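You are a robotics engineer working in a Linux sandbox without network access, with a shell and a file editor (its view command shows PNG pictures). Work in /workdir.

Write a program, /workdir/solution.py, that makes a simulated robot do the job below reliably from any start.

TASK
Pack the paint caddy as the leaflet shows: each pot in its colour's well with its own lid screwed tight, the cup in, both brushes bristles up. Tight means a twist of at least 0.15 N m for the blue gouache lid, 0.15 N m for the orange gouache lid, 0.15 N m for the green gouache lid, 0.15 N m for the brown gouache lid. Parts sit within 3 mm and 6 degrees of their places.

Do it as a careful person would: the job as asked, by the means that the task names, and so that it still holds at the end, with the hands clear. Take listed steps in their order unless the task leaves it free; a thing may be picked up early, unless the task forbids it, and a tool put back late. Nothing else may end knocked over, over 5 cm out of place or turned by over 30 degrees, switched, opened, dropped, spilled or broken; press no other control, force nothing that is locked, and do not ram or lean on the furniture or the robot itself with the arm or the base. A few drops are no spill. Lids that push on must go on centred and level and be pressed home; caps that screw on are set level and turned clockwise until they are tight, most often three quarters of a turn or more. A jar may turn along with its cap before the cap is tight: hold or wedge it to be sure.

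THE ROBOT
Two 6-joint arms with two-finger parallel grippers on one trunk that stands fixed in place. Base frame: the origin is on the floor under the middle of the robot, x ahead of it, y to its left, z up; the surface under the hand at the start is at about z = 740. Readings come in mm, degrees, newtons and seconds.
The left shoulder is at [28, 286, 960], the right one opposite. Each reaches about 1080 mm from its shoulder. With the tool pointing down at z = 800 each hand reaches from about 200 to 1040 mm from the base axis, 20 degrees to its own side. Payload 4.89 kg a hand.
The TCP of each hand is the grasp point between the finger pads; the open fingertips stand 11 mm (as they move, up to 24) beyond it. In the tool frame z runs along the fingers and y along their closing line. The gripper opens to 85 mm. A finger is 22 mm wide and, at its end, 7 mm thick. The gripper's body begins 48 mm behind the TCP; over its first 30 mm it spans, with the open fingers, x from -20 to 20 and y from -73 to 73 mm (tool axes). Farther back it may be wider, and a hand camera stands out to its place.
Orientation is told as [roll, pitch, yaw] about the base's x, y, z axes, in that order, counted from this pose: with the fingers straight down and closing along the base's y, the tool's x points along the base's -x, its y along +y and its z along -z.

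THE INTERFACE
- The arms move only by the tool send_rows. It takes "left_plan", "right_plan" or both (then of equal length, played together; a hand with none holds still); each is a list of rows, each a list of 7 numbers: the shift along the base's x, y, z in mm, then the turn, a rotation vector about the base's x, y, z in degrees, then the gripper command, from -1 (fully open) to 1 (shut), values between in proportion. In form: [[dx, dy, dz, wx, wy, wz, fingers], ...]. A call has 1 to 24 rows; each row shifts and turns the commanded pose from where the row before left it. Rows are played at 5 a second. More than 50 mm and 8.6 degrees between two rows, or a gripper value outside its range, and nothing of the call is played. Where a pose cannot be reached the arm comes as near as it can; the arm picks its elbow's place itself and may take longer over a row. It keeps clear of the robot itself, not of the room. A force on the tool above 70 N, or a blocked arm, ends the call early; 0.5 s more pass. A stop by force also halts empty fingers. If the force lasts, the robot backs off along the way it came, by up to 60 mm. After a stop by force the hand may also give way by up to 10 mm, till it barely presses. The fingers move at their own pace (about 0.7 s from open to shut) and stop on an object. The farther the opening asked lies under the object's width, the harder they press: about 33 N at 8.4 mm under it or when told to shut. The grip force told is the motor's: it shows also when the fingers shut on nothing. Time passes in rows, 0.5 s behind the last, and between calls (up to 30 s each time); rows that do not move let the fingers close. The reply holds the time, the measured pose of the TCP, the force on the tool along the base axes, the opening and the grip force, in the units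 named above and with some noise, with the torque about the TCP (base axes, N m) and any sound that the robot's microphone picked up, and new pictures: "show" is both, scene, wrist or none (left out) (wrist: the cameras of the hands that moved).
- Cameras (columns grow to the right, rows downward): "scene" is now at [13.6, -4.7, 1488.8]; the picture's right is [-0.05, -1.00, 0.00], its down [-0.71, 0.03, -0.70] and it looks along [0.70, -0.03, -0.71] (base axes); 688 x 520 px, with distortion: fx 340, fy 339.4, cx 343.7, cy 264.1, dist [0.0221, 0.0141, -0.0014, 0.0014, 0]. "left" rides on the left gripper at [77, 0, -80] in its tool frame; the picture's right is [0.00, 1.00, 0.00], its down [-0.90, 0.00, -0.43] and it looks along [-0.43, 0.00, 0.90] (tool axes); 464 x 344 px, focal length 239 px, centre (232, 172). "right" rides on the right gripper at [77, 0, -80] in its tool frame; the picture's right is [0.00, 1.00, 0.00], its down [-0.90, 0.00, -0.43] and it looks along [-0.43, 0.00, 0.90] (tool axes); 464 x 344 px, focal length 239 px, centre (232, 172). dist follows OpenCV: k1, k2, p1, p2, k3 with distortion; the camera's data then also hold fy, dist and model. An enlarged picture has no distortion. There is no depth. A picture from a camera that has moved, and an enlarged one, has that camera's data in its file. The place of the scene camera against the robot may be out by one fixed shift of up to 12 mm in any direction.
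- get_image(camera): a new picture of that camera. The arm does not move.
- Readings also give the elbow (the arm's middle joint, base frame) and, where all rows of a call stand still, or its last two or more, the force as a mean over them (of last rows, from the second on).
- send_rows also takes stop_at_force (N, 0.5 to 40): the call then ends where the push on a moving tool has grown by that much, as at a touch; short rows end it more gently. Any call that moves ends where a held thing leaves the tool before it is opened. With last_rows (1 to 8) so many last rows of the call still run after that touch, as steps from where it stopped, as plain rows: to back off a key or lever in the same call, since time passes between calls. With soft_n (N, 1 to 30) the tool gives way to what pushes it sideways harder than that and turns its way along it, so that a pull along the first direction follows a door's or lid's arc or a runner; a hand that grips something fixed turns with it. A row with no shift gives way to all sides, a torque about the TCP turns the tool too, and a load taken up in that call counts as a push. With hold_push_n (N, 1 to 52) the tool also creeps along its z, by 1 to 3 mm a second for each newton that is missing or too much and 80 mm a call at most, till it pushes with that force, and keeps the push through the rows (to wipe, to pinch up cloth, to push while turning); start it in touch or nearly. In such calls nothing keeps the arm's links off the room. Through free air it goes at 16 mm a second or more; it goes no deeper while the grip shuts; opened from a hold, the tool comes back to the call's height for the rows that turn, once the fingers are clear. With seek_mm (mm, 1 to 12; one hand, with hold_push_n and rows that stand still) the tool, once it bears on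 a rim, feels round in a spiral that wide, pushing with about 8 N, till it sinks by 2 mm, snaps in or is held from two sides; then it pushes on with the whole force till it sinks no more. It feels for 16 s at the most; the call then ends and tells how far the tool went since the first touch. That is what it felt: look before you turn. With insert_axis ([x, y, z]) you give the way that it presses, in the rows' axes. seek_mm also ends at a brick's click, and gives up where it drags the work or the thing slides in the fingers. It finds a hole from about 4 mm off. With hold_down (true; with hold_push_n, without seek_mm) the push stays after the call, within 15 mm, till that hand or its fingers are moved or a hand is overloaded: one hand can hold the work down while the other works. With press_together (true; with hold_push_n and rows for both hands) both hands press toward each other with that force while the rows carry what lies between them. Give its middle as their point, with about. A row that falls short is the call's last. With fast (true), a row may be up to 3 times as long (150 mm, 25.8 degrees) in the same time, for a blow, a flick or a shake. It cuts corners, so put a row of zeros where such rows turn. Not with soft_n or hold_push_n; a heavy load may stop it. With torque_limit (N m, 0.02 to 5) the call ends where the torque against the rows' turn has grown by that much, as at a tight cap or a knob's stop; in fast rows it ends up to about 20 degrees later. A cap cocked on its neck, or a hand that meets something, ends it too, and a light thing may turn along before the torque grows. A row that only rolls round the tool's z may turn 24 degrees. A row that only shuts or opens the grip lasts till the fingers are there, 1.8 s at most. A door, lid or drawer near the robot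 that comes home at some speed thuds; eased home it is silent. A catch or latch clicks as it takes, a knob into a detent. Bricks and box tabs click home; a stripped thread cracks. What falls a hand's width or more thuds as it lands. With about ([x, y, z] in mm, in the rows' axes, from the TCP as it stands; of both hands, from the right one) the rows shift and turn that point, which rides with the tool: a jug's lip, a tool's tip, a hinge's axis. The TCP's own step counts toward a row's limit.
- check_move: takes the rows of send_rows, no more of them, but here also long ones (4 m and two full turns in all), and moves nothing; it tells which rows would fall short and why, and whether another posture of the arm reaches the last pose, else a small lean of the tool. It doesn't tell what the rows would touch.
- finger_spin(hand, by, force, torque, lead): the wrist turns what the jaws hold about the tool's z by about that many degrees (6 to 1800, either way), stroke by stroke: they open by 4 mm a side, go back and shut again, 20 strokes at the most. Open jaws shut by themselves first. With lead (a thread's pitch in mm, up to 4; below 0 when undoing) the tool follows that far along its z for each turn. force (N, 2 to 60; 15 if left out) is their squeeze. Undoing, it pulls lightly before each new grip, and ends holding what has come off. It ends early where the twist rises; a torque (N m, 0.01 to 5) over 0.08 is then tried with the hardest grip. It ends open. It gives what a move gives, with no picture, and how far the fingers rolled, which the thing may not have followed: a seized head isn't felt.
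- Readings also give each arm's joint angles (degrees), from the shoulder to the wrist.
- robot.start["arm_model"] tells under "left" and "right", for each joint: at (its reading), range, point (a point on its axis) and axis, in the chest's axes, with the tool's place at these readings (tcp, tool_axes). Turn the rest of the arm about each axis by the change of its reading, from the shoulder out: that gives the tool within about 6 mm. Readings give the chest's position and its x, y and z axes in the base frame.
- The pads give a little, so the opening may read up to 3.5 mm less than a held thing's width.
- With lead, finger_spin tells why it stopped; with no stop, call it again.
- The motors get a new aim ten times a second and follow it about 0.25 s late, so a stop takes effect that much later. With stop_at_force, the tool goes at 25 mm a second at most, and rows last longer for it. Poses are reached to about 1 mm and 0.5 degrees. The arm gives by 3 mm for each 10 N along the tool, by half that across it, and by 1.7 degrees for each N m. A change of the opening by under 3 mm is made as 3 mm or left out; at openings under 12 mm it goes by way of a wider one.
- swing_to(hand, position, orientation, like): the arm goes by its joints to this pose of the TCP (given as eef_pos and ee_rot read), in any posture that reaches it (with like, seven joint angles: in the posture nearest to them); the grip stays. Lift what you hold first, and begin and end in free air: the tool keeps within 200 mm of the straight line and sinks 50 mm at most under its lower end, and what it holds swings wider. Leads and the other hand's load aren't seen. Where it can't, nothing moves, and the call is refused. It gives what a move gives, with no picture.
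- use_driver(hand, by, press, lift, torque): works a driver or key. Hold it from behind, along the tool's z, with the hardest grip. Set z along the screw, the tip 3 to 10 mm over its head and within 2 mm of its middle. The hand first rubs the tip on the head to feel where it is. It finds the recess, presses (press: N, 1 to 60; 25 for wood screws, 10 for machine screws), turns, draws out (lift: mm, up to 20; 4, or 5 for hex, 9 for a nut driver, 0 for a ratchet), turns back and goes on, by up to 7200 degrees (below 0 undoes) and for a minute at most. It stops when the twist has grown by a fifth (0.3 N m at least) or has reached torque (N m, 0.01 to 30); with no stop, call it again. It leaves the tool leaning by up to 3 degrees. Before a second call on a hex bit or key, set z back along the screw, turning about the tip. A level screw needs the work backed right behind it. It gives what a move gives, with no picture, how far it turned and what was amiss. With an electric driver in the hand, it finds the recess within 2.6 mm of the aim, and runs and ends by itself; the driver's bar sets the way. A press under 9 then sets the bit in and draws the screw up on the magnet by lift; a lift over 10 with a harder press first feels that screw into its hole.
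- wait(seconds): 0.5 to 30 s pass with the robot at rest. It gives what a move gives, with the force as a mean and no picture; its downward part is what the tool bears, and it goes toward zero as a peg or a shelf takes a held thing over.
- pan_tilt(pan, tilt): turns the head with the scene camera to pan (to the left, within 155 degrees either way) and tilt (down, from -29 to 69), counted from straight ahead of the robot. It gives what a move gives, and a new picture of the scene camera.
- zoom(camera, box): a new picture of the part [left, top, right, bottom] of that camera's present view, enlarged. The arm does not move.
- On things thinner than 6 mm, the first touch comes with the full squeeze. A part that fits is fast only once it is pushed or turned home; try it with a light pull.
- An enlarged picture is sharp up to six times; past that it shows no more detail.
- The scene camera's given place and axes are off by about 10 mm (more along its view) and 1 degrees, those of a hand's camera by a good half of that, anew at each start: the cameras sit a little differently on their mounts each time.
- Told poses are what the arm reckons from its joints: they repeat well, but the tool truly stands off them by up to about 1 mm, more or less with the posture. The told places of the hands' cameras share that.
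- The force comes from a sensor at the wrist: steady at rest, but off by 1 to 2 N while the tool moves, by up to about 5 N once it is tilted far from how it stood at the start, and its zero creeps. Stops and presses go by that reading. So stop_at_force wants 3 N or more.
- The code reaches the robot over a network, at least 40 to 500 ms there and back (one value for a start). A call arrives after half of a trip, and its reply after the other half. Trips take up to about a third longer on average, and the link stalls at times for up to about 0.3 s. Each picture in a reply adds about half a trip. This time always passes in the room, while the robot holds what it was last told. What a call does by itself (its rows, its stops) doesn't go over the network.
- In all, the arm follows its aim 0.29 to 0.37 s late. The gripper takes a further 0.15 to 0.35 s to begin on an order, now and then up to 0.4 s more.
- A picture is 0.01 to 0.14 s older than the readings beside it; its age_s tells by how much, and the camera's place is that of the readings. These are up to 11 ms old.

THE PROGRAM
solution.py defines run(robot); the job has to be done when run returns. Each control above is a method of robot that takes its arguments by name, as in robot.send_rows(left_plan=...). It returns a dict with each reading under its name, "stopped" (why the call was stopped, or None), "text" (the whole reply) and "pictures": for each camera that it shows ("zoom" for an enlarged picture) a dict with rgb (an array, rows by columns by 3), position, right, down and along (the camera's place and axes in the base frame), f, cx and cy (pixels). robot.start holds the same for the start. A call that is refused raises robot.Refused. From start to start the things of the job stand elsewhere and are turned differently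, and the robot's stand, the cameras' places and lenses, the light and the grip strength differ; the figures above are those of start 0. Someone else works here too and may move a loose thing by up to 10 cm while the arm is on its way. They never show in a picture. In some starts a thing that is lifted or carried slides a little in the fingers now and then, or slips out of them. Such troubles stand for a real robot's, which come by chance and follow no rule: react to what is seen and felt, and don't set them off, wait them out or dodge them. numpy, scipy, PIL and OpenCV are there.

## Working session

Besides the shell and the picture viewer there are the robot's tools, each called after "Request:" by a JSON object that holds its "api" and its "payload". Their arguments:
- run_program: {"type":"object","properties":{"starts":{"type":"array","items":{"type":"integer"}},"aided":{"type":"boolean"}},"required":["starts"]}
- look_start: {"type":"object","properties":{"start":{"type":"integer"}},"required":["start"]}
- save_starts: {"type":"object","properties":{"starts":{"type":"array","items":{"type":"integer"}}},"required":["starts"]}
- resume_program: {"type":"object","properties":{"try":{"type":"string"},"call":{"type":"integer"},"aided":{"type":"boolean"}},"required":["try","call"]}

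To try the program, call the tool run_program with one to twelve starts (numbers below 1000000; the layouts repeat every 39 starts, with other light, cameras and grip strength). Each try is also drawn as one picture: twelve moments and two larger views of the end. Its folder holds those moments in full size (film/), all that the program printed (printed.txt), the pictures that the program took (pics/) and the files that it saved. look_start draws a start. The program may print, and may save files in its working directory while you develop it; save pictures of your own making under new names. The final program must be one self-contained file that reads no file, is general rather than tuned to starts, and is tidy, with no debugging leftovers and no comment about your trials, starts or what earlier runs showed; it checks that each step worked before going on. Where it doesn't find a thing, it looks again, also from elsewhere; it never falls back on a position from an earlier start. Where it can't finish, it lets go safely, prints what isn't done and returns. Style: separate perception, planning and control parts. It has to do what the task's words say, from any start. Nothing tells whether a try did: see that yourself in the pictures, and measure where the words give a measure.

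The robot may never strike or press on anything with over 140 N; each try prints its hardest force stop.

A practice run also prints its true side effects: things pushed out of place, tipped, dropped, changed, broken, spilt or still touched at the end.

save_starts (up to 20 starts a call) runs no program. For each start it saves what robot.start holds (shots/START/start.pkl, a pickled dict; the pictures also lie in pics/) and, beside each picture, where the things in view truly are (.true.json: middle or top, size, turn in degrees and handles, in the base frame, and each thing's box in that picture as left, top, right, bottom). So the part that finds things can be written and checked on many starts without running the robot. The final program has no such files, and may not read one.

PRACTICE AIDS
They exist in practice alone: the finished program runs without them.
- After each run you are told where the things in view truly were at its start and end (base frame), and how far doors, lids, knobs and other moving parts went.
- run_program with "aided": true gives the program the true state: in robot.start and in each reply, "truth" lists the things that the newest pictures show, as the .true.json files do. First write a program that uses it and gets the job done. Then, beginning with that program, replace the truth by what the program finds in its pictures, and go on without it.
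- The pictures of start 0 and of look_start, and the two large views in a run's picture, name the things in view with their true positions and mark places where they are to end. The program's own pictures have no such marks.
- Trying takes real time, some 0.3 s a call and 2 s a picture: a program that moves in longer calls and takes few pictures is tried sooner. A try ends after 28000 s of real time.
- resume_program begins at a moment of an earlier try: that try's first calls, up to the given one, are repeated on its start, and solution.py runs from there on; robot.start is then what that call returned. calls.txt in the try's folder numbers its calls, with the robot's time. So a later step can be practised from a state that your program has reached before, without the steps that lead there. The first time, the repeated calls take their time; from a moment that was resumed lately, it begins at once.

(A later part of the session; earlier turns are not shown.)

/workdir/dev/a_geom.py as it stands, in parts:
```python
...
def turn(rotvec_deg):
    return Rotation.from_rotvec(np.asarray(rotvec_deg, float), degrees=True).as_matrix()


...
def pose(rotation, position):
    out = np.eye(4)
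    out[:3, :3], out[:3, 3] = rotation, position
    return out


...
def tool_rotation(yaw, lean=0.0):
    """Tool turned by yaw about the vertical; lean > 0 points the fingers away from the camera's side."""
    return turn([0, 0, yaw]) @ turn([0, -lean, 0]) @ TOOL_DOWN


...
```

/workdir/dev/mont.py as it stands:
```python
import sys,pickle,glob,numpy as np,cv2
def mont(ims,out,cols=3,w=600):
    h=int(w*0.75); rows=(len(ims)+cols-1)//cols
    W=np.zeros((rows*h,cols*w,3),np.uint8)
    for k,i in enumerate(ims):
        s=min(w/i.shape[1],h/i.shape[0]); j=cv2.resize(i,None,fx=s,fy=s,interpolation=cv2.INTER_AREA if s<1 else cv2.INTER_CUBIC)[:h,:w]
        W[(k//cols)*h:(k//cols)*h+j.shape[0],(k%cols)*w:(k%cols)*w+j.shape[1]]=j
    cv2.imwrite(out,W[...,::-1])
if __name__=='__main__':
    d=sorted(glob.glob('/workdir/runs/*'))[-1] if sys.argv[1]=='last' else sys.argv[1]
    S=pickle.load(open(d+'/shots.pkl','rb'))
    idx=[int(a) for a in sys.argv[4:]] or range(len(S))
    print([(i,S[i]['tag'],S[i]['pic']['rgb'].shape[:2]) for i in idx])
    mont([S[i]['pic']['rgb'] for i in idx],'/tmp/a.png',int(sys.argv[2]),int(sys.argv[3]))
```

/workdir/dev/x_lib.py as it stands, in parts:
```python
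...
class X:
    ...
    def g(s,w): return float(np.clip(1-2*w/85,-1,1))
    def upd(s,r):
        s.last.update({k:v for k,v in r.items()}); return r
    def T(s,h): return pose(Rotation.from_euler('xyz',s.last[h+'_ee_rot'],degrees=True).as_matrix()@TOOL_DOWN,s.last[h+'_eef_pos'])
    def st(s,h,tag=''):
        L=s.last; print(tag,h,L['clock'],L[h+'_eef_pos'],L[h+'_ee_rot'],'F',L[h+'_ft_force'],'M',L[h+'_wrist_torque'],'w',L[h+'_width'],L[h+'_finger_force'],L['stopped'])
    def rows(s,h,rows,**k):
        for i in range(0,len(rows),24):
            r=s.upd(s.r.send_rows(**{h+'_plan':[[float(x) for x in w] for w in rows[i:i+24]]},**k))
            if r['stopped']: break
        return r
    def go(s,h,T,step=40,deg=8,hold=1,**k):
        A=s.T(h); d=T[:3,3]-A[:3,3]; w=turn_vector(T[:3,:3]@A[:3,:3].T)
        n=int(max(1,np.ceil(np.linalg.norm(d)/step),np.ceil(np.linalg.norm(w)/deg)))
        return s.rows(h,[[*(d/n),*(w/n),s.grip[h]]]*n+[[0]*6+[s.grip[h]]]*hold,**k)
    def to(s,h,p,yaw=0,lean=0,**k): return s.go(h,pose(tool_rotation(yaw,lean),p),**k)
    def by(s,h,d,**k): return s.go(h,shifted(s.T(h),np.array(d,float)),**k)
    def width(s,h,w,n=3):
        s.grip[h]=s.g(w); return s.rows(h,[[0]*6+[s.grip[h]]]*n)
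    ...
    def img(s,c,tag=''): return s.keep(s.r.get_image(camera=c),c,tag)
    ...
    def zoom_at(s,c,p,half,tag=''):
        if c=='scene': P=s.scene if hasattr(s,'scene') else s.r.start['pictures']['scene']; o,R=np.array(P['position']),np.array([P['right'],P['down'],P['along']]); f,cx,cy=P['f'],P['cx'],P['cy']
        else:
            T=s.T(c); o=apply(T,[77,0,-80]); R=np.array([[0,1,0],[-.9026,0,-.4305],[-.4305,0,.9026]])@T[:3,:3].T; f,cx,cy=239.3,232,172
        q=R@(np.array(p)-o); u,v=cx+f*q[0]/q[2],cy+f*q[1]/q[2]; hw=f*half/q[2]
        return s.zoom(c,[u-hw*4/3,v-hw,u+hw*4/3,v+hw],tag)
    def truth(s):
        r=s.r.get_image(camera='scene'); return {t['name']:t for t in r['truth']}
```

View /tmp/a.png

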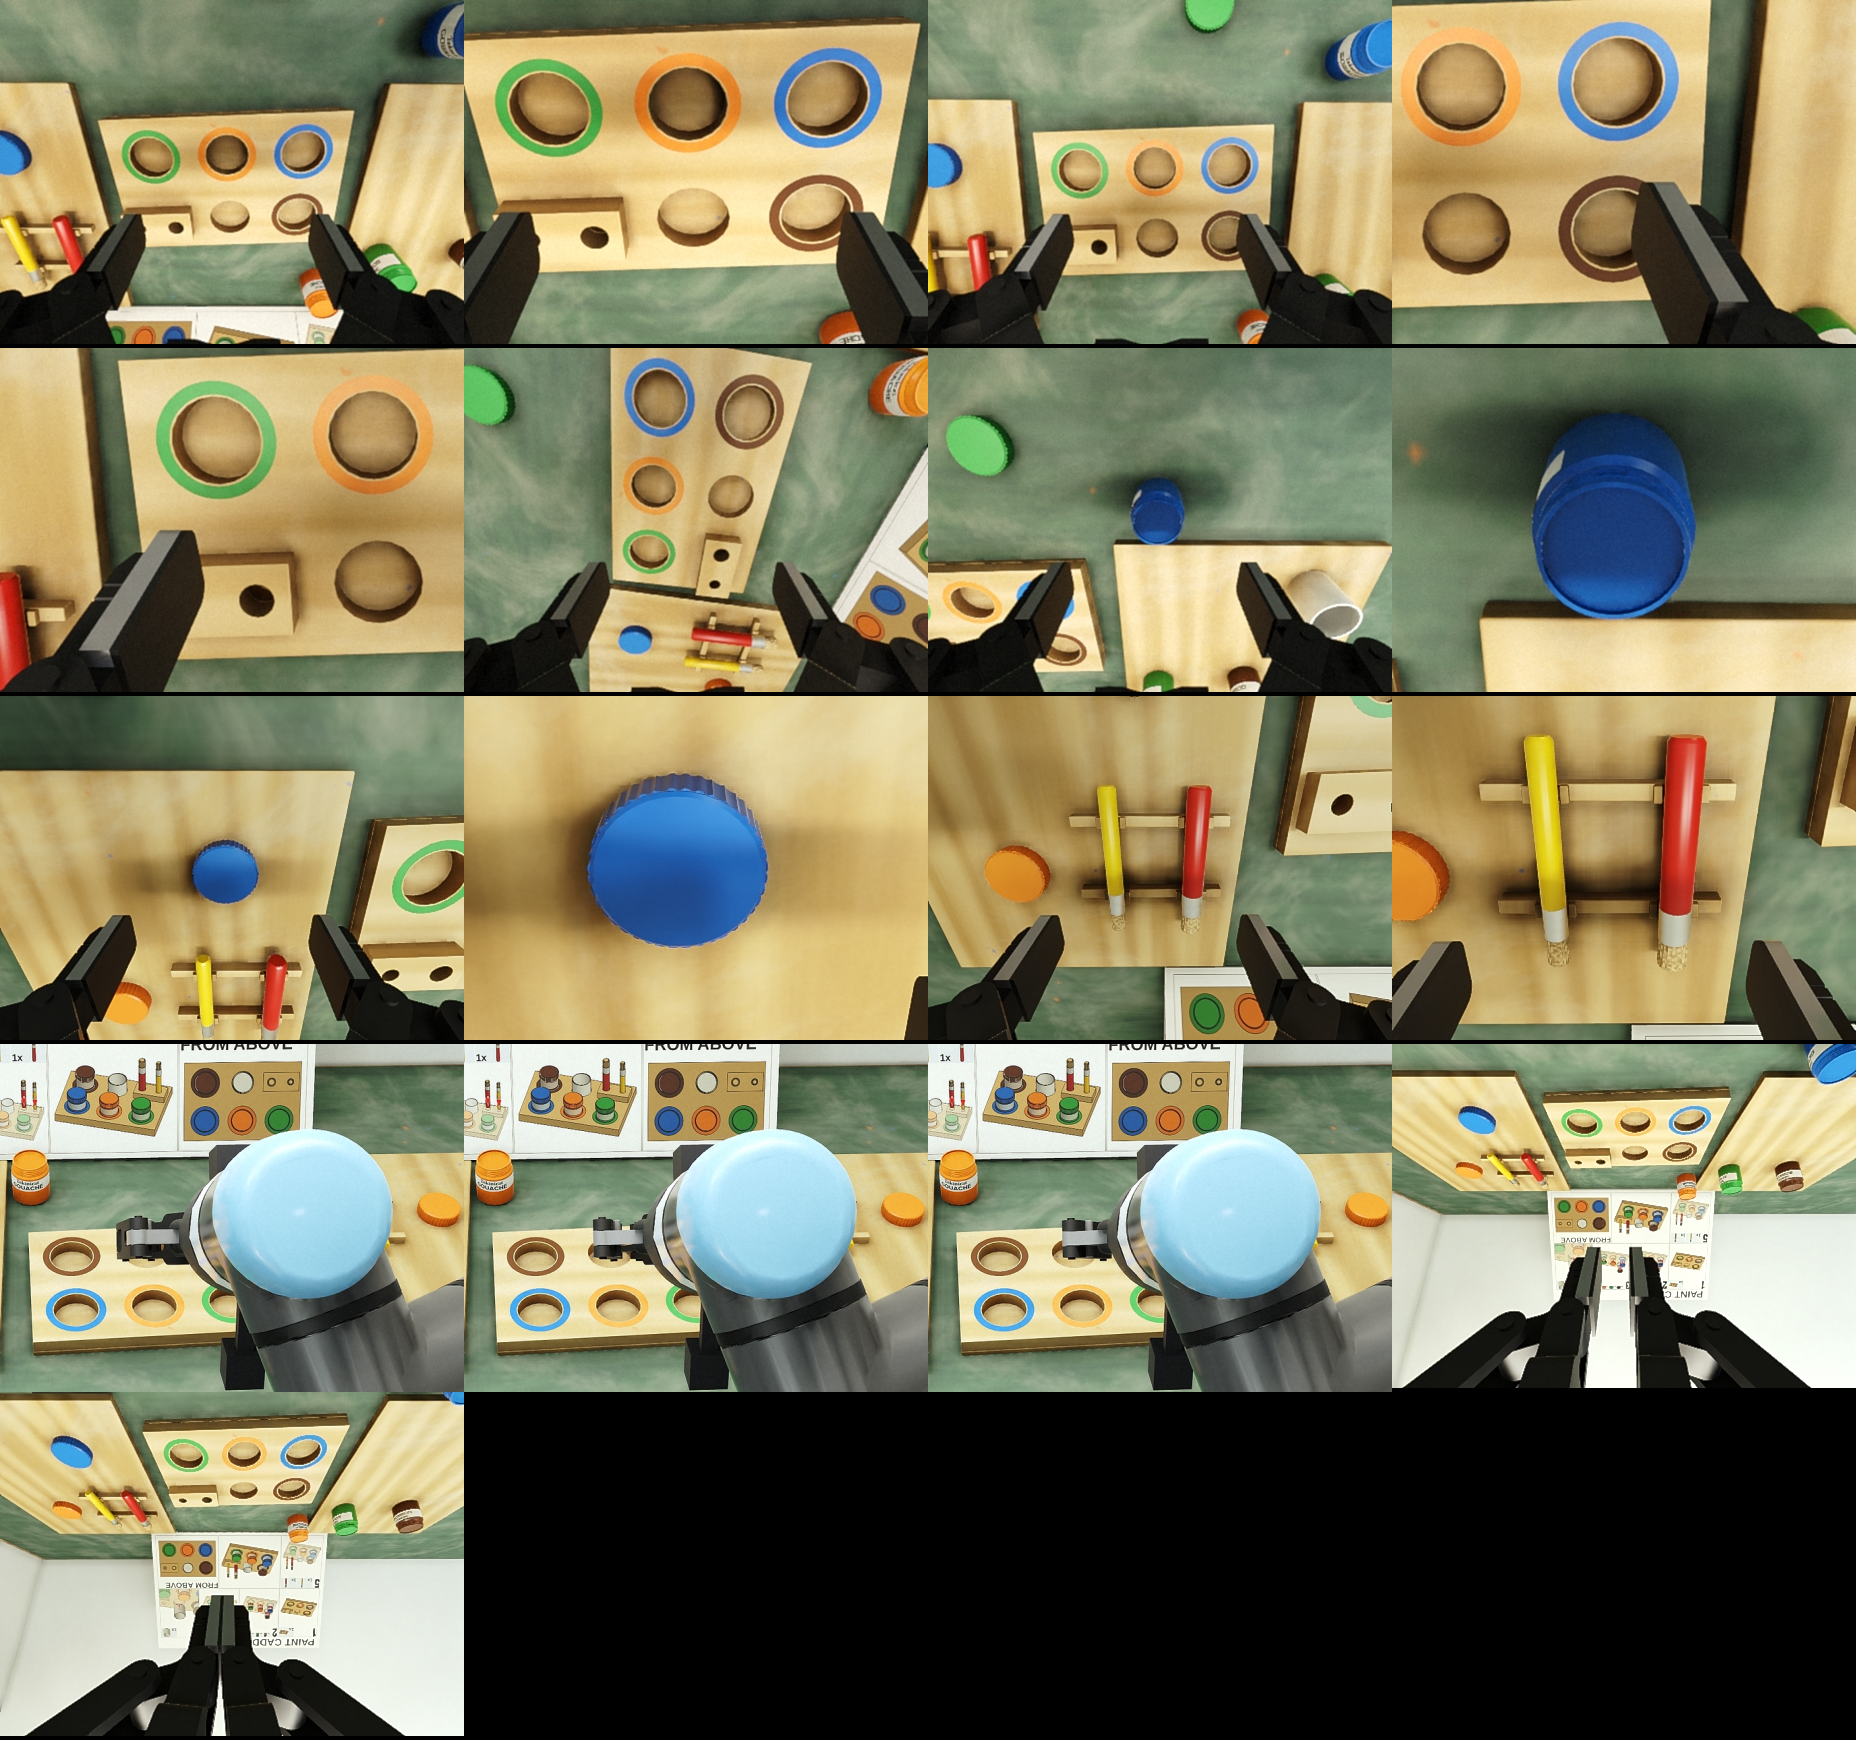

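```bash
cd /workdir; cat > dev/m1.py <<'E'
import sys; sys.path.insert(0,'/workdir/dev')
from a_geom import *
import pickle
np.set_printoptions(precision=2,suppress=True,linewidth=200)
S=pickle.load(open('/workdir/runs/004_start0/shots.pkl','rb'))
def proj(P,X):
    q=(X-P['position'])@np.array([P['right'],P['down'],P['along']]).T
    return np.stack([P['cx']+P['f']*q[...,0]/q[...,2],P['cy']+P['f']*q[...,1]/q[...,2]],-1)
def rect(P,z):
    a,b=np.meshgrid(np.arange(-130,130,.33),np.arange(90,-90,-.33))
    R=turn([0,0,-88]); X=np.stack([a,b,0*a],-1)@R.T+[773,-76,z]
    uv=proj(P,X).astype(np.float32)-0.5
    im=cv2.remap(P['rgb'],uv[...,0],uv[...,1],cv2.INTER_LINEAR)
    for t in range(-120,121,20): cv2.line(im,(int((t+130)/.33),0),(int((t+130)/.33),600),(0,0,0) if t else (255,0,0),1)
    for t in range(-80,81,20): cv2.line(im,(0,int((90-t)/.33)),(800,int((90-t)/.33)),(0,0,0) if t else (255,0,0),1)
    return im
cv2.imwrite('/tmp/a.png',np.hstack([rect(S[1]['pic'],760),rect(S[5]['pic'],760)])[...,::-1])
E
python3 dev/m1.py
```

```text
(no output)
```

View /tmp/a.png

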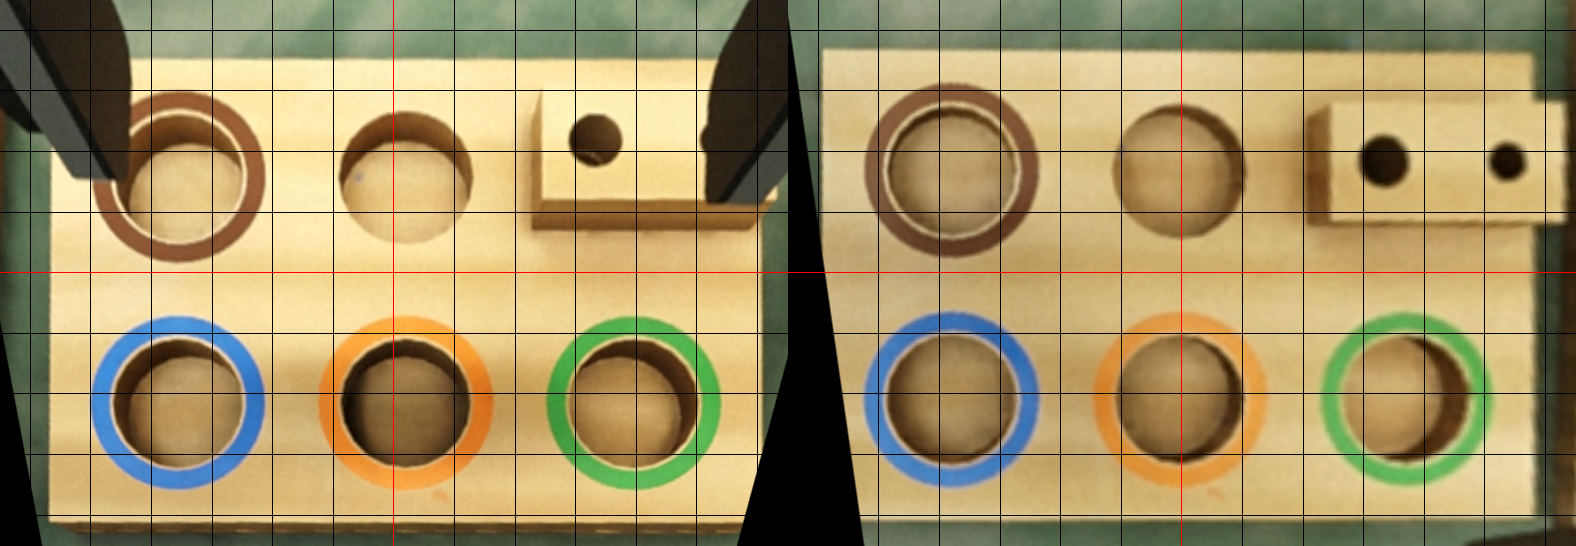

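```bash
cd /workdir; cat >> dev/x_lib.py <<'E'
    def show(s,names):
        t=s.truth(); print('   truth',[(n,t[n]['centre'],t[n]['yaw'],t[n]['tilt']) for n in t if any(k in n for k in names)]); return t
    def extra(s,r): print('   >>',[l for l in r['text'].split('\n') if not l.startswith(('left_','right_','chest','head','clock'))])
E
cat > dev/e2.py <<'E'
def run(robot):
    x=X(robot)
    x.width('left',62); x.to('left',[684,154,860]); x.to('left',[684,154,796],step=15); x.st('left')
    x.width('left',0,4); x.st('left','grip'); x.by('left',[0,0,70]); x.st('left'); x.img('left','pot held'); x.zoom_at('left',x.T('left')[:3,3]-[0,0,15],40,'held z')
    x.to('left',[736,3,830]); x.to('left',[736,3,812]); x.st('left'); x.img('left','over well')
    r=x.by('left',[0,0,-30],step=2,stop_at_force=8); x.st('left','down'); x.extra(r); x.show(['blue gouache pot'])
    x.width('left',52); x.by('left',[0,0,80]); x.to('left',[550,250,950]); x.show(['blue gouache pot','caddy'])
    x.width('right',62); x.to('right',[561,-537,830]); x.to('right',[561,-537,764],step=15); x.st('right')
    x.width('right',0,4); x.st('right','grip'); x.by('right',[0,0,90]); x.img('right','lid held');x.zoom_at('right',x.T('right')[:3,3]-[0,0,15],40,'held z')
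    x.to('right',[736,3,850]); x.to('right',[736,3,825]); x.st('right'); x.img('right','over pot'); x.zoom_at('scene',[736,3,800],60,'over')
    r=x.by('right',[0,0,-24],step=1,stop_at_force=5); x.st('right','down'); x.extra(r); x.show(['blue']); x.zoom_at('scene',[736,3,800],60,'on')
    for k in range(12):
        r=x.rows('right',[[0,0,0,0,0,-10,1]]*6,hold_push_n=6,torque_limit=0.25); x.st('right','turn'); x.extra(r); x.show(['blue'])
        if r['stopped']: break
        if k%2==1:
            x.width('right',56); x.rows('right',[[0,0,0,0,0,20,x.grip['right']]]*6); x.width('right',0,3); x.st('right','regrip')
    x.width('right',56); x.by('right',[0,0,80]); x.show(['blue','caddy']); x.zoom_at('scene',[736,3,790],60,'done')
E
cat dev/a_geom.py dev/x_lib.py dev/e2.py > solution.py
```

```text
(no output)
```

Request:
{"api": "run_program", "payload": {"starts": [4], "aided": true}}

```text
start 4: the program ran to its end; ended at 108 s after 76 calls; force stops 0; side effects: none; picture: runs/005_start4/film.png
truly, at the start (base frame, mm): wooden paint caddy middle [775.0, -75.0, 758.0], turned -90.0 degrees; blue gouache pot middle [684.0, 154.0, 777.0], turned 70.0 degrees; orange gouache pot middle [673.0, 304.0, 777.0], turned 89.0 degrees; green gouache pot middle [847.0, 84.0, 777.0], turned -175.0 degrees; brown gouache pot middle [856.0, 236.0, 777.0], turned -96.0 degrees; white brush cup middle [900.0, -79.0, 763.0], turned 71.0 degrees; thick stencil brush middle [863.0, -265.0, 770.0], turned -90.0 degrees; thin stencil brush middle [863.0, -325.0, 768.0], turned -90.0 degrees; blue gouache lid middle [561.0, -537.0, 746.0], turned 68.0 degrees; orange gouache lid middle [877.0, -391.0, 758.0], turned -109.0 degrees; green gouache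 lid middle [564.0, -323.0, 746.0], turned -79.0 degrees; brown gouache lid middle [569.0, -452.0, 746.0], turned 105.0 degrees; lid ware board middle [825.0, -360.0, 753.0], turned -90.0 degrees; paint pot ware board middle [825.0, 210.0, 746.0], turned -90.0 degrees
truly, at the end (base frame, mm): wooden paint caddy middle [775.0, -75.0, 758.0], turned -90.0 degrees; blue gouache pot middle [737.0, 3.0, 771.0], turned -126.0 degrees; orange gouache pot middle [673.0, 304.0, 777.0], turned 89.0 degrees; green gouache pot middle [847.0, 84.0, 777.0], turned -175.0 degrees; brown gouache pot middle [856.0, 236.0, 777.0], turned -96.0 degrees; white brush cup middle [900.0, -79.0, 763.0], turned 71.0 degrees; thick stencil brush middle [863.0, -265.0, 770.0], turned -90.0 degrees; blue gouache lid middle [737.0, 3.0, 793.0], turned 67.0 degrees; green gouache lid middle [564.0, -323.0, 746.0], turned -79.0 degrees; paint pot ware board middle [825.0, 210.0, 746.0], turned -90.0 degrees; paint caddy leaflet middle [1090.0, -75.0, 873.0], turned -90.0 degrees; lid ware board middle [825.0, -360.0, 753.0], turned -90.0 degrees
regrip right 71.9 [736.7, 3.1, 804.1] [0.2, -0.1, -0.1] F [-0.3, 0.1, 0.7] M [-0.01, -0.05, 0.02] w 45.1 41.4 None
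turn right 73.9 [736.8, 3.1, 803.6] [0.2, -0.2, -60.1] F [-1.5, -0.2, 6.4] M [-0.03, 0.03, 0.03] w 45.1 41.6 None
   >> ["right joints allow a turn about the tool's z of: [90.0, -250.0]"]
   truth [('blue gouache pot', [737.0, 3.0, 771.0], 53.0, 0), ('blue gouache lid', [737.0, 3.0, 794.0], 8.0, 0)]
turn right 75.9 [736.9, 3.3, 803.5] [0.3, -0.2, -120.0] F [-1.0, -0.1, 4.2] M [-0.02, 0.08, 0.04] w 45.1 41.2 None
   >> ["right joints allow a turn about the tool's z of: [30.0, -310.0]"]
   truth [('blue gouache pot', [737.0, 3.0, 771.0], 52.0, 0), ('blue gouache lid', [737.0, 3.0, 793.0], -52.0, 0)]
regrip right 82.4 [736.5, 2.9, 801.0] [0.3, -0.2, -0.2] F [0.4, -0.6, 0.8] M [0.09, 0.06, 0.0] w 45.1 41.4 None
turn right 84.4 [736.7, 3.1, 800.5] [0.5, -0.2, -59.9] F [-1.0, 2.0, 5.6] M [-0.04, 0.02, 0.1] w 45.1 41.2 None
   >> ["right joints allow a turn about the tool's z of: [90.0, -250.0]"]
   truth [('blue gouache pot', [737.0, 3.0, 771.0], 48.0, 0), ('blue gouache lid', [737.0, 3.0, 793.0], -112.0, 0)]
turn right 86.7 [737.0, 2.3, 800.5] [0.2, -0.2, -120.3] F [-0.9, 0.1, 5.9] M [-0.04, -0.07, 0.03] w 45.1 42.1 None
   >> ["right joints allow a turn about the tool's z of: [30.0, -310.0]"]
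   truth [('blue gouache pot', [737.0, 2.0, 771.0], -9.0, 0), ('blue gouache lid', [737.0, 2.0, 793.0], -172.0, 0)]
regrip right 92.8 [736.5, 2.9, 797.9] [0.2, -0.3, -0.2] F [0.1, 0.8, 0.1] M [-0.11, 0.01, 0.0] w 44.8 41.4 None
turn right 95.5 [736.9, 4.2, 797.7] [0.3, 0.0, -60.1] F [-0.6, 2.8, 5.4] M [0.01, -0.12, 0.11] w 44.8 41.7 None
   >> ["right joints allow a turn about the tool's z of: [90.0, -250.0]"]
   truth [('blue gouache pot', [737.0, 4.0, 771.0], -66.0, 0), ('blue gouache lid', [737.0, 4.0, 793.0], 128.0, 0)]
turn right 97.5 [737.3, 3.0, 797.9] [0.5, -0.1, -120.1] F [1.8, -0.1, 5.7] M [-0.05, 0.03, 0.1] w 44.8 41.7 None
   >> ["right joints allow a turn about the tool's z of: [30.0, -310.0]"]
   truth [('blue gouache pot', [737.0, 2.0, 771.0], -126.0, 0), ('blue gouache lid', [737.0, 2.0, 793.0], 68.0, 0)]
regrip right 104.4 [736.2, 2.9, 795.1] [0.1, -0.2, 0.0] F [0.0, 0.0, 0.2] M [-0.02, 0.02, 0.0] w 45.1 41.2 None
   truth [('wooden paint caddy', [775.0, -75.0, 758.0], -90.0, 0), ('blue gouache pot', [737.0, 3.0, 771.0], -126.0, 0), ('blue gouache lid', [737.0, 3.0, 793.0], 67.0, 0), ('paint caddy leaflet', [1090.0, -75.0, 873.0], -90.0, 0)]
```

```bash
cd /workdir; d=$(ls -d runs/* | tail -1); echo $d; cat $d/printed.txt; python3 dev/mont.py last 4 400
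```

```text
runs/005_start4
 left 6.2 [684.4, 153.8, 796.2] [0.0, 0.0, 0.1] F [0.3, -0.1, 0.5] M [0.01, 0.03, 0.01] w 62.5 0.1 None
grip left 8.3 [684.3, 153.8, 796.3] [0.0, 0.0, 0.1] F [0.1, 0.1, 0.1] M [-0.02, -0.01, 0.01] w 42.2 41.7 None
 left 9.6 [684.9, 153.8, 866.7] [0.0, 0.0, 0.1] F [-0.3, 0.1, -1.4] M [0.0, -0.06, -0.01] w 42.2 41.5 None
 left 12.8 [736.0, 2.7, 812.0] [0.0, 0.0, 0.1] F [-0.5, -0.5, -0.5] M [0.08, -0.07, 0.01] w 42.2 42.0 None
down left 16.4 [735.9, 2.6, 790.2] [0.0, 0.0, 0.1] F [-0.8, 0.5, 1.6] M [-0.04, -0.04, 0.0] w 42.2 41.3 stopped in row 15 (left hand): the force on the tool changed by as much as was asked; the commanded pose now lies on the row's line, as far along as the tool got
   >> ["left joints allow a turn about the tool's z of: [190.0, -150.0]", "stopped in row 15 (left hand): the force on the tool changed by as much as was asked; the commanded pose now lies on the row's line, as far along as the tool got"]
   truth [('blue gouache pot', [736.0, 2.0, 771.0], 70.0, 0)]
   truth [('wooden paint caddy', [775.0, -75.0, 758.0], -90.0, 0), ('blue gouache pot', [735.0, 2.0, 771.0], 70.0, 0)]
 right 28.2 [561.0, -536.8, 763.6] [-0.1, 0.0, 0.1] F [-0.5, 0.6, 0.7] M [-0.09, -0.06, 0.03] w 62.5 0.1 None
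grip right 30.3 [561.0, -536.8, 763.7] [-0.1, 0.0, 0.1] F [-0.2, 0.6, 1.1] M [-0.07, -0.02, 0.04] w 45.1 41.1 None
 right 37.0 [736.2, 2.8, 824.8] [0.0, 0.0, 0.0] F [-0.5, -0.1, 0.3] M [0.03, -0.06, 0.01] w 45.1 41.3 None
down right 40.9 [735.7, 2.8, 814.2] [0.0, 0.0, 0.0] F [-0.4, -0.1, 1.2] M [-0.04, -0.06, 0.03] w 45.1 41.2 stopped in row 16 (right hand): the force on the tool changed by as much as was asked; the commanded pose now lies on the row's line, as far along as the tool got
   >> ["right joints allow a turn about the tool's z of: [150.0, -190.0]", "stopped in row 16 (right hand): the force on the tool changed by as much as was asked; the commanded pose now lies on the row's line, as far along as the tool got"]
   truth [('blue gouache pot', [736.0, 3.0, 771.0], 70.0, 0), ('blue gouache lid', [736.0, 3.0, 797.0], 68.0, 0)]
turn right 43.0 [736.8, 2.4, 813.8] [-0.1, -0.1, -60.4] F [-1.7, -2.1, 7.2] M [-0.17, 0.06, 0.06] w 45.1 41.1 None
   >> ["right joints allow a turn about the tool's z of: [90.0, -250.0]"]
   truth [('blue gouache pot', [737.0, 3.0, 771.0], 65.0, 0), ('blue gouache lid', [737.0, 3.0, 797.0], 8.0, 0)]
turn right 45.0 [736.5, 2.5, 813.3] [0.0, -0.1, -120.2] F [-0.3, 0.0, 4.5] M [-0.08, 0.1, 0.06] w 45.1 41.5 None
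   >> ["right joints allow a turn about the tool's z of: [30.0, -310.0]"]
   truth [('blue gouache pot', [737.0, 3.0, 771.0], 65.0, 0), ('blue gouache lid', [737.0, 3.0, 796.0], -52.0, 0)]
regrip right 51.6 [736.3, 2.6, 811.2] [0.1, -0.1, -0.4] F [-0.8, -0.1, -0.1] M [0.0, -0.1, 0.01] w 45.1 41.9 None
turn right 53.5 [736.6, 2.8, 810.7] [0.1, -0.2, -60.2] F [-0.6, -0.1, 4.2] M [-0.02, 0.08, 0.03] w 45.1 42.0 None
   >> ["right joints allow a turn about the tool's z of: [90.0, -250.0]"]
   truth [('blue gouache pot', [737.0, 3.0, 771.0], 60.0, 0), ('blue gouache lid', [737.0, 3.0, 796.0], -112.0, 0)]
turn right 55.5 [736.9, 3.2, 810.0] [0.1, -0.2, -120.3] F [-0.7, -0.3, 4.7] M [0.01, 0.04, 0.04] w 45.1 41.3 None
   >> ["right joints allow a turn about the tool's z of: [30.0, -310.0]"]
   truth [('blue gouache pot', [737.0, 3.0, 771.0], 60.0, 0), ('blue gouache lid', [737.0, 3.0, 795.0], -172.0, 0)]
regrip right 61.4 [736.6, 3.2, 807.8] [0.1, -0.2, -0.4] F [-0.1, 1.0, 0.8] M [-0.11, -0.02, 0.0] w 45.1 41.5 None
turn right 63.4 [736.8, 3.2, 807.3] [0.1, -0.2, -60.1] F [-0.6, -0.4, 6.7] M [-0.01, 0.15, 0.04] w 45.1 41.5 None
   >> ["right joints allow a turn about the tool's z of: [90.0, -250.0]"]
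   truth [('blue gouache pot', [737.0, 3.0, 771.0], 57.0, 0), ('blue gouache lid', [737.0, 3.0, 795.0], 128.0, 0)]
turn right 65.4 [736.8, 3.1, 806.9] [0.3, -0.2, -120.2] F [-0.6, -0.1, 4.2] M [-0.05, 0.05, 0.03] w 45.1 40.8 None
   >> ["right joints allow a turn about the tool's z of: [30.0, -310.0]"]
   truth [('blue gouache pot', [737.0, 3.0, 771.0], 56.0, 0), ('blue gouache lid', [737.0, 3.0, 794.0], 68.0, 0)]
regrip right 71.9 [736.7, 3.1, 804.1] [0.2, -0.1, -0.1] F [-0.3, 0.1, 0.7] M [-0.01, -0.05, 0.02] w 45.1 41.4 None
turn right 73.9 [736.8, 3.1, 803.6] [0.2, -0.2, -60.1] F [-1.5, -0.2, 6.4] M [-0.03, 0.03, 0.03] w 45.1 41.6 None
   >> ["right joints allow a turn about the tool's z of: [90.0, -250.0]"]
   truth [('blue gouache pot', [737.0, 3.0, 771.0], 53.0, 0), ('blue gouache lid', [737.0, 3.0, 794.0], 8.0, 0)]
turn right 75.9 [736.9, 3.3, 803.5] [0.3, -0.2, -120.0] F [-1.0, -0.1, 4.2] M [-0.02, 0.08, 0.04] w 45.1 41.2 None
   >> ["right joints allow a turn about the tool's z of: [30.0, -310.0]"]
   truth [('blue gouache pot', [737.0, 3.0, 771.0], 52.0, 0), ('blue gouache lid', [737.0, 3.0, 793.0], -52.0, 0)]
regrip right 82.4 [736.5, 2.9, 801.0] [0.3, -0.2, -0.2] F [0.4, -0.6, 0.8] M [0.09, 0.06, 0.0] w 45.1 41.4 None
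turn right 84.4 [736.7, 3.1, 800.5] [0.5, -0.2, -59.9] F [-1.0, 2.0, 5.6] M [-0.04, 0.02, 0.1] w 45.1 41.2 None
   >> ["right joints allow a turn about the tool's z of: [90.0, -250.0]"]
   truth [('blue gouache pot', [737.0, 3.0, 771.0], 48.0, 0), ('blue gouache lid', [737.0, 3.0, 793.0], -112.0, 0)]
turn right 86.7 [737.0, 2.3, 800.5] [0.2, -0.2, -120.3] F [-0.9, 0.1, 5.9] M [-0.04, -0.07, 0.03] w 45.1 42.1 None
   >> ["right joints allow a turn about the tool's z of: [30.0, -310.0]"]
   truth [('blue gouache pot', [737.0, 2.0, 771.0], -9.0, 0), ('blue gouache lid', [737.0, 2.0, 793.0], -172.0, 0)]
regrip right 92.8 [736.5, 2.9, 797.9] [0.2, -0.3, -0.2] F [0.1, 0.8, 0.1] M [-0.11, 0.01, 0.0] w 44.8 41.4 None
turn right 95.5 [736.9, 4.2, 797.7] [0.3, 0.0, -60.1] F [-0.6, 2.8, 5.4] M [0.01, -0.12, 0.11] w 44.8 41.7 None
   >> ["right joints allow a turn about the tool's z of: [90.0, -250.0]"]
   truth [('blue gouache pot', [737.0, 4.0, 771.0], -66.0, 0), ('blue gouache lid', [737.0, 4.0, 793.0], 128.0, 0)]
turn right 97.5 [737.3, 3.0, 797.9] [0.5, -0.1, -120.1] F [1.8, -0.1, 5.7] M [-0.05, 0.03, 0.1] w 44.8 41.7 None
   >> ["right joints allow a turn about the tool's z of: [30.0, -310.0]"]
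   truth [('blue gouache pot', [737.0, 2.0, 771.0], -126.0, 0), ('blue gouache lid', [737.0, 2.0, 793.0], 68.0, 0)]
regrip right 104.4 [736.2, 2.9, 795.1] [0.1, -0.2, 0.0] F [0.0, 0.0, 0.2] M [-0.02, 0.02, 0.0] w 45.1 41.2 None
   truth [('wooden paint caddy', [775.0, -75.0, 758.0], -90.0, 0), ('blue gouache pot', [737.0, 3.0, 771.0], -126.0, 0), ('blue gouache lid', [737.0, 3.0, 793.0], 67.0, 0), ('paint caddy leaflet', [1090.0, -75.0, 873.0], -90.0, 0)]
[(0, 'pot held', (344, 464)), (1, 'held z', (344, 464)), (2, 'over well', (344, 464)), (3, 'lid held', (344, 464)), (4, 'held z', (344, 464)), (5, 'over pot', (344, 464)), (6, 'over', (516, 688)), (7, 'on', (516, 688)), (8, 'done', (516, 688))]
```

View /tmp/a.png

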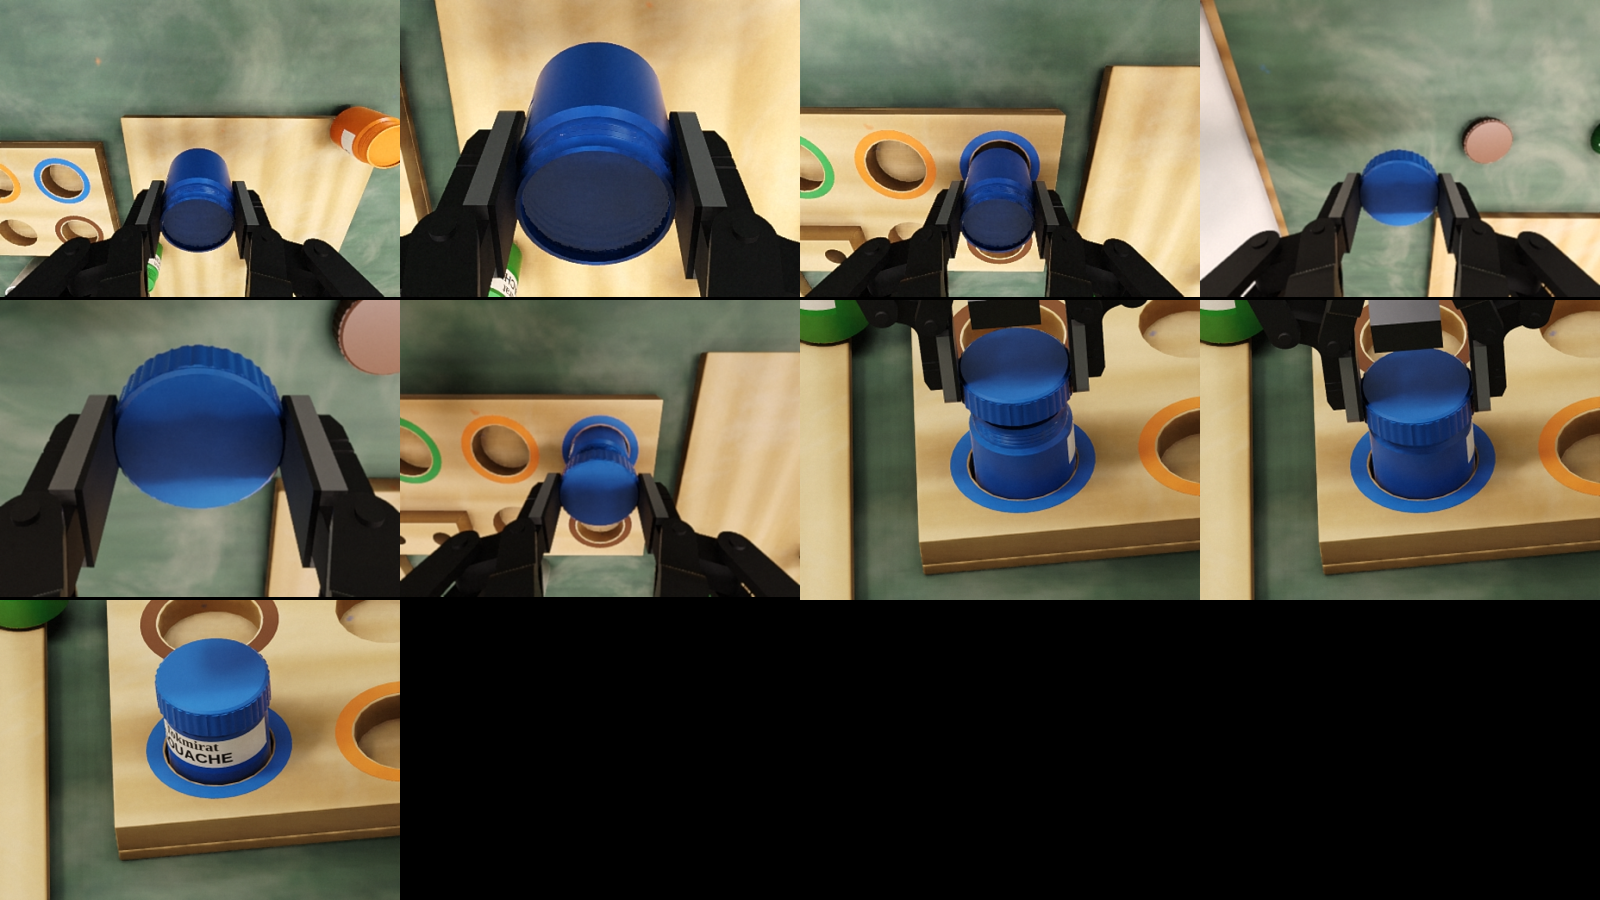

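```bash
cd /workdir; sed -n 20,32p runs/005_start4/calls.txt | tr '\n' ';'
cat > dev/e3.py <<'E'
def run(robot):
    x=X(robot); x.st('right'); print('arm_model' in robot.start)
    r=x.upd(robot.finger_spin(hand='right',by=720,lead=3,torque=0.25)); x.st('right','spin'); x.extra(r); x.show(['blue'])
    x.grip['right']=x.g(56); T=x.T('right'); x.go('right',pose(tool_rotation(60),T[:3,3])); x.width('right',0); x.st('right')
    for F in (10,15,20,28):
        r=x.rows('right',[[0,0,0,0,0,0,1]]*4,hold_push_n=F); x.st('right','push'); 
        for k in range(3):
            r=x.rows('right',[[0,0,0,0,0,-2,1]]*5,hold_push_n=F); x.st('right','turn'); 
        x.show(['blue','wooden'])
    x.upd(robot.wait(seconds=1)); x.st('right','wait')
    for k in range(8):
        r=x.rows('right',[[0,0,0,0,0,1,1]]*3,hold_push_n=28); x.st('right','undo'); 
    x.show(['blue','wooden'])
E
cat dev/a_geom.py dev/x_lib.py dev/e3.py > solution.py
```

```text
20 30.3 s send_rows;21 31.8 s send_rows;22 31.9 s get_image;23 31.9 s zoom;24 35.9 s send_rows;25 37.0 s send_rows;26 37.1 s get_image;27 37.2 s zoom;28 40.9 s send_rows;29 41.0 s get_image;30 41.1 s zoom;31 43.0 s send_rows;32 43.1 s get_image;
```

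Request:
{"api": "resume_program", "payload": {"try": "runs/005_start4", "call": 28, "aided": true}}

```text
start 4: the program ran to its end; ended at 140 s after 34 calls; force stops 0; side effects: pc lid blue is still touched; picture: runs/006_start4/film.png
truly, at the start (base frame, mm): wooden paint caddy middle [775.0, -75.0, 758.0], turned -90.0 degrees; blue gouache pot middle [684.0, 154.0, 777.0], turned 70.0 degrees; orange gouache pot middle [673.0, 304.0, 777.0], turned 89.0 degrees; green gouache pot middle [847.0, 84.0, 777.0], turned -175.0 degrees; brown gouache pot middle [856.0, 236.0, 777.0], turned -96.0 degrees; white brush cup middle [900.0, -79.0, 763.0], turned 71.0 degrees; thick stencil brush middle [863.0, -265.0, 770.0], turned -90.0 degrees; thin stencil brush middle [863.0, -325.0, 768.0], turned -90.0 degrees; blue gouache lid middle [561.0, -537.0, 746.0], turned 68.0 degrees; orange gouache lid middle [877.0, -391.0, 758.0], turned -109.0 degrees; green gouache lid middle [564.0, -323.0, 746.0], turned -79.0 degrees; brown gouache lid middle [569.0, -452.0, 746.0], turned 105.0 degrees; lid ware board middle [825.0, -360.0, 753.0], turned -90.0 degrees; paint pot ware board middle [825.0, 210.0, 746.0], turned -90.0 degrees
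truly, at the end (base frame, mm): wooden paint caddy middle [775.0, -75.0, 758.0], turned -90.0 degrees; blue gouache pot middle [738.0, 4.0, 771.0], turned -15.0 degrees; orange gouache pot middle [673.0, 304.0, 777.0], turned 89.0 degrees; green gouache pot middle [847.0, 84.0, 777.0], turned -175.0 degrees; brown gouache pot middle [856.0, 236.0, 777.0], turned -96.0 degrees; white brush cup middle [900.0, -79.0, 763.0], turned 71.0 degrees; thick stencil brush middle [863.0, -265.0, 770.0], turned -90.0 degrees; thin stencil brush middle [863.0, -325.0, 768.0], turned -90.0 degrees; blue gouache lid middle [738.0, 4.0, 794.0], turned -28.0 degrees; orange gouache lid middle [877.0, -391.0, 758.0], turned -109.0 degrees; green gouache lid middle [564.0, -323.0, 746.0], turned -79.0 degrees; paint pot ware board middle [825.0, 210.0, 746.0], turned -90.0 degrees; paint caddy leaflet middle [1090.0, -75.0, 873.0], turned -90.0 degrees; lid ware board middle [825.0, -360.0, 753.0], turned -90.0 degrees
4.0, 794.0], 8.0, 0)]
push right 115.6 [736.4, 4.1, 813.0] [0.0, -0.2, 0.1] F [-5.5, -0.1, 21.3] M [-0.03, 0.1, 0.01] w 45.1 41.5 None
turn right 117.3 [736.5, 4.1, 813.0] [0.1, -0.2, -9.8] F [-5.6, 0.2, 20.8] M [-0.05, 0.1, 0.02] w 45.1 41.7 None
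turn right 119.1 [736.6, 4.0, 813.0] [0.3, -0.1, -19.7] F [-5.2, -0.7, 20.5] M [-0.13, 0.08, 0.01] w 45.1 41.5 None
turn right 120.8 [736.7, 4.1, 812.9] [0.3, 0.0, -29.9] F [-4.4, -0.2, 19.2] M [-0.13, 0.03, 0.05] w 45.1 42.0 None
   truth [('wooden paint caddy', [775.0, -75.0, 758.0], -90.0, 0), ('blue gouache pot', [738.0, 4.0, 771.0], -18.0, 0), ('blue gouache lid', [738.0, 4.0, 794.0], -22.0, 0)]
push right 122.5 [736.8, 4.2, 812.8] [0.3, 0.0, -29.9] F [-7.0, -1.2, 27.0] M [-0.18, 0.09, 0.02] w 45.1 42.1 None
turn right 124.2 [736.8, 4.3, 812.6] [0.4, -0.1, -39.6] F [-6.4, -1.0, 26.9] M [-0.18, 0.14, 0.04] w 45.1 41.7 None
turn right 125.9 [737.0, 4.5, 812.5] [0.3, 0.1, -49.6] F [-6.7, -0.9, 26.7] M [-0.16, 0.12, 0.05] w 45.1 41.7 None
turn right 127.8 [736.9, 4.5, 812.1] [0.4, 0.0, -59.9] F [-6.7, 0.3, 29.4] M [-0.07, 0.22, 0.03] w 45.1 42.1 None
   truth [('wooden paint caddy', [775.0, -75.0, 758.0], -90.0, 0), ('blue gouache pot', [738.0, 4.0, 771.0], -19.0, 0), ('blue gouache lid', [738.0, 4.0, 794.0], -52.0, 0)]
wait right 129.4 [737.0, 4.5, 812.1] [0.4, 0.0, -59.9] F [-6.5, 0.6, 29.2] M [-0.09, 0.26, 0.01] w 45.1 42.0 None
undo right 130.7 [736.9, 4.3, 812.1] [0.5, 0.1, -57.2] F [-6.0, 1.0, 26.9] M [-0.09, 0.22, -0.03] w 45.1 41.8 None
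undo right 132.1 [737.0, 4.5, 812.1] [0.3, -0.1, -54.1] F [-7.2, -1.1, 28.8] M [-0.01, 0.26, -0.08] w 45.1 41.5 None
undo right 133.4 [737.1, 4.3, 812.1] [0.4, 0.1, -51.0] F [-6.7, -1.7, 27.3] M [-0.08, 0.15, -0.05] w 45.1 41.3 None
undo right 134.7 [737.1, 4.3, 812.1] [0.4, 0.1, -48.2] F [-7.5, -1.6, 28.7] M [-0.16, 0.11, -0.06] w 45.1 42.2 None
undo right 136.0 [737.1, 4.3, 812.1] [0.4, 0.1, -45.3] F [-7.9, -2.1, 28.7] M [-0.11, 0.08, -0.05] w 45.1 41.8 None
undo right 137.3 [737.1, 4.3, 812.1] [0.4, 0.0, -42.4] F [-7.1, -1.6, 27.0] M [-0.13, 0.07, -0.04] w 45.1 42.3 None
undo right 138.7 [737.2, 4.3, 812.1] [0.4, 0.0, -39.1] F [-7.4, -1.4, 26.9] M [-0.13, 0.04, -0.05] w 45.1 41.4 None
undo right 140.0 [737.2, 4.3, 812.0] [0.4, 0.0, -36.2] F [-7.6, -2.0, 29.1] M [-0.14, 0.11, -0.05] w 45.1 42.3 None
   truth [('wooden paint caddy', [775.0, -75.0, 758.0], -90.0, 0), ('blue gouache pot', [738.0, 4.0, 771.0], -15.0, 0), ('blue gouache lid', [738.0, 4.0, 794.0], -28.0, 0)]
```

```bash
cd /workdir; d=$(ls -d runs/* | tail -1); head -16 $d/printed.txt
```

```text
 right 40.9 [735.8, 2.7, 814.2] [0.0, 0.0, 0.0] F [-0.4, -0.1, 1.2] M [-0.04, -0.06, 0.03] w 45.1 41.6 stopped in row 16 (right hand): the force on the tool changed by as much as was asked; the commanded pose now lies on the row's line, as far along as the tool got
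True
spin right 96.1 [736.7, 2.9, 813.5] [0.6, -0.5, 0.0] F [-0.6, -0.1, 0.3] M [0.01, -0.09, 0.01] w 67.3 0.0 None
   >> ['fingers rolled: 720.0', 'strokes: 6']
   truth [('blue gouache pot', [737.0, 4.0, 771.0], -16.0, 0), ('blue gouache lid', [737.0, 4.0, 795.0], 68.0, 0)]
 right 100.4 [736.7, 2.9, 813.6] [0.1, 0.1, 60.1] F [0.1, -0.4, 0.7] M [0.06, 0.01, 0.02] w 45.1 41.2 None
push right 102.0 [736.8, 3.0, 813.5] [0.1, 0.1, 60.1] F [-2.3, -1.6, 10.6] M [0.01, 0.1, 0.03] w 45.1 41.3 None
turn right 103.7 [736.8, 3.2, 813.4] [0.2, 0.1, 50.3] F [-2.6, -0.9, 10.3] M [-0.06, 0.08, 0.04] w 45.1 41.5 None
turn right 105.4 [736.6, 3.4, 813.3] [0.1, 0.1, 40.2] F [-3.2, -1.4, 10.0] M [-0.02, -0.01, 0.03] w 45.1 41.3 None
turn right 107.1 [736.5, 3.7, 813.3] [0.1, 0.0, 30.1] F [-2.1, -1.7, 10.0] M [0.03, 0.14, 0.05] w 45.1 42.1 None
   truth [('wooden paint caddy', [775.0, -75.0, 758.0], -90.0, 0), ('blue gouache pot', [737.0, 4.0, 771.0], -16.0, 0), ('blue gouache lid', [737.0, 4.0, 795.0], 38.0, 0)]
push right 108.8 [736.5, 3.8, 813.3] [0.1, 0.0, 30.0] F [-3.6, -2.6, 15.9] M [0.01, 0.18, 0.02] w 45.1 41.2 None
turn right 110.5 [736.4, 4.0, 813.2] [0.0, -0.1, 20.1] F [-4.6, -1.6, 15.7] M [0.06, 0.07, 0.03] w 45.1 41.5 None
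turn right 112.2 [736.5, 3.8, 813.1] [0.2, -0.2, 10.4] F [-4.1, 0.8, 14.8] M [-0.09, 0.16, 0.03] w 45.1 41.4 None
turn right 113.9 [736.4, 4.1, 813.1] [0.1, -0.2, 0.2] F [-3.7, 1.1, 13.6] M [0.06, 0.02, 0.04] w 45.1 41.6 None
   truth [('wooden paint caddy', [775.0, -75.0, 758.0], -90.0, 0), ('blue gouache pot', [737.0, 4.0, 771.0], -17.0, 0), ('blue gouache lid', [738.0, 4.0, 794.0], 8.0, 0)]
```

```bash
cd /workdir; cat > dev/e3.py <<'E'
def run(robot):
    x=X(robot); p=x.T('right')[:3,3].copy(); p[:2]=[736.5,3]
    done=False
    for k in range(5):
        x.width('right',56,1); x.go('right',pose(tool_rotation(100),p),deg=20); x.go('right',pose(tool_rotation(100),p)); x.width('right',0,1); x.st('right','regrip')
        x.rows('right',[[0,0,0,0,0,0,1]]*3,hold_push_n=22); x.st('right','push')
        r=x.rows('right',[[0,0,0,0,0,-10,1]]*18,hold_push_n=22,torque_limit=0.1); x.st('right','turn'); x.show(['blue'])
        if r['stopped']: break
        p[2]-=1.5
    for k in range(14):
        r=x.rows('right',[[0,0,0,0,0,-1.5,1]]*2+[[0,0,0,0,0,0,1]]*2,hold_push_n=22 if k<9 else 40); x.st('right','tight'); x.extra(r)
        if k%3==2: x.show(['blue','wooden'])
    for k in range(12):
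        r=x.rows('right',[[0,0,0,0,0,1,1]]*2+[[0,0,0,0,0,0,1]]*2,hold_push_n=40); x.st('right','undo'); 
    x.show(['blue','wooden'])
E
sed -i "s/def extra(s,r): print.*/def extra(s,r):\n        L=[l for l in r['text'].split('\\\\n') if not l.startswith(('left_','right_','chest','head','clock','left joints','right joints'))]\n        if L: print('   >>',L)/" dev/x_lib.py
cat dev/a_geom.py dev/x_lib.py dev/e3.py > solution.py; tail -5 dev/x_lib.py
```

```text
    def show(s,names):
        t=s.truth(); print('   truth',[(n,t[n]['centre'],t[n]['yaw'],t[n]['tilt']) for n in t if any(k in n for k in names)]); return t
    def extra(s,r):
        L=[l for l in r['text'].split('\n') if not l.startswith(('left_','right_','chest','head','clock','left joints','right joints'))]
        if L: print('   >>',L)
```

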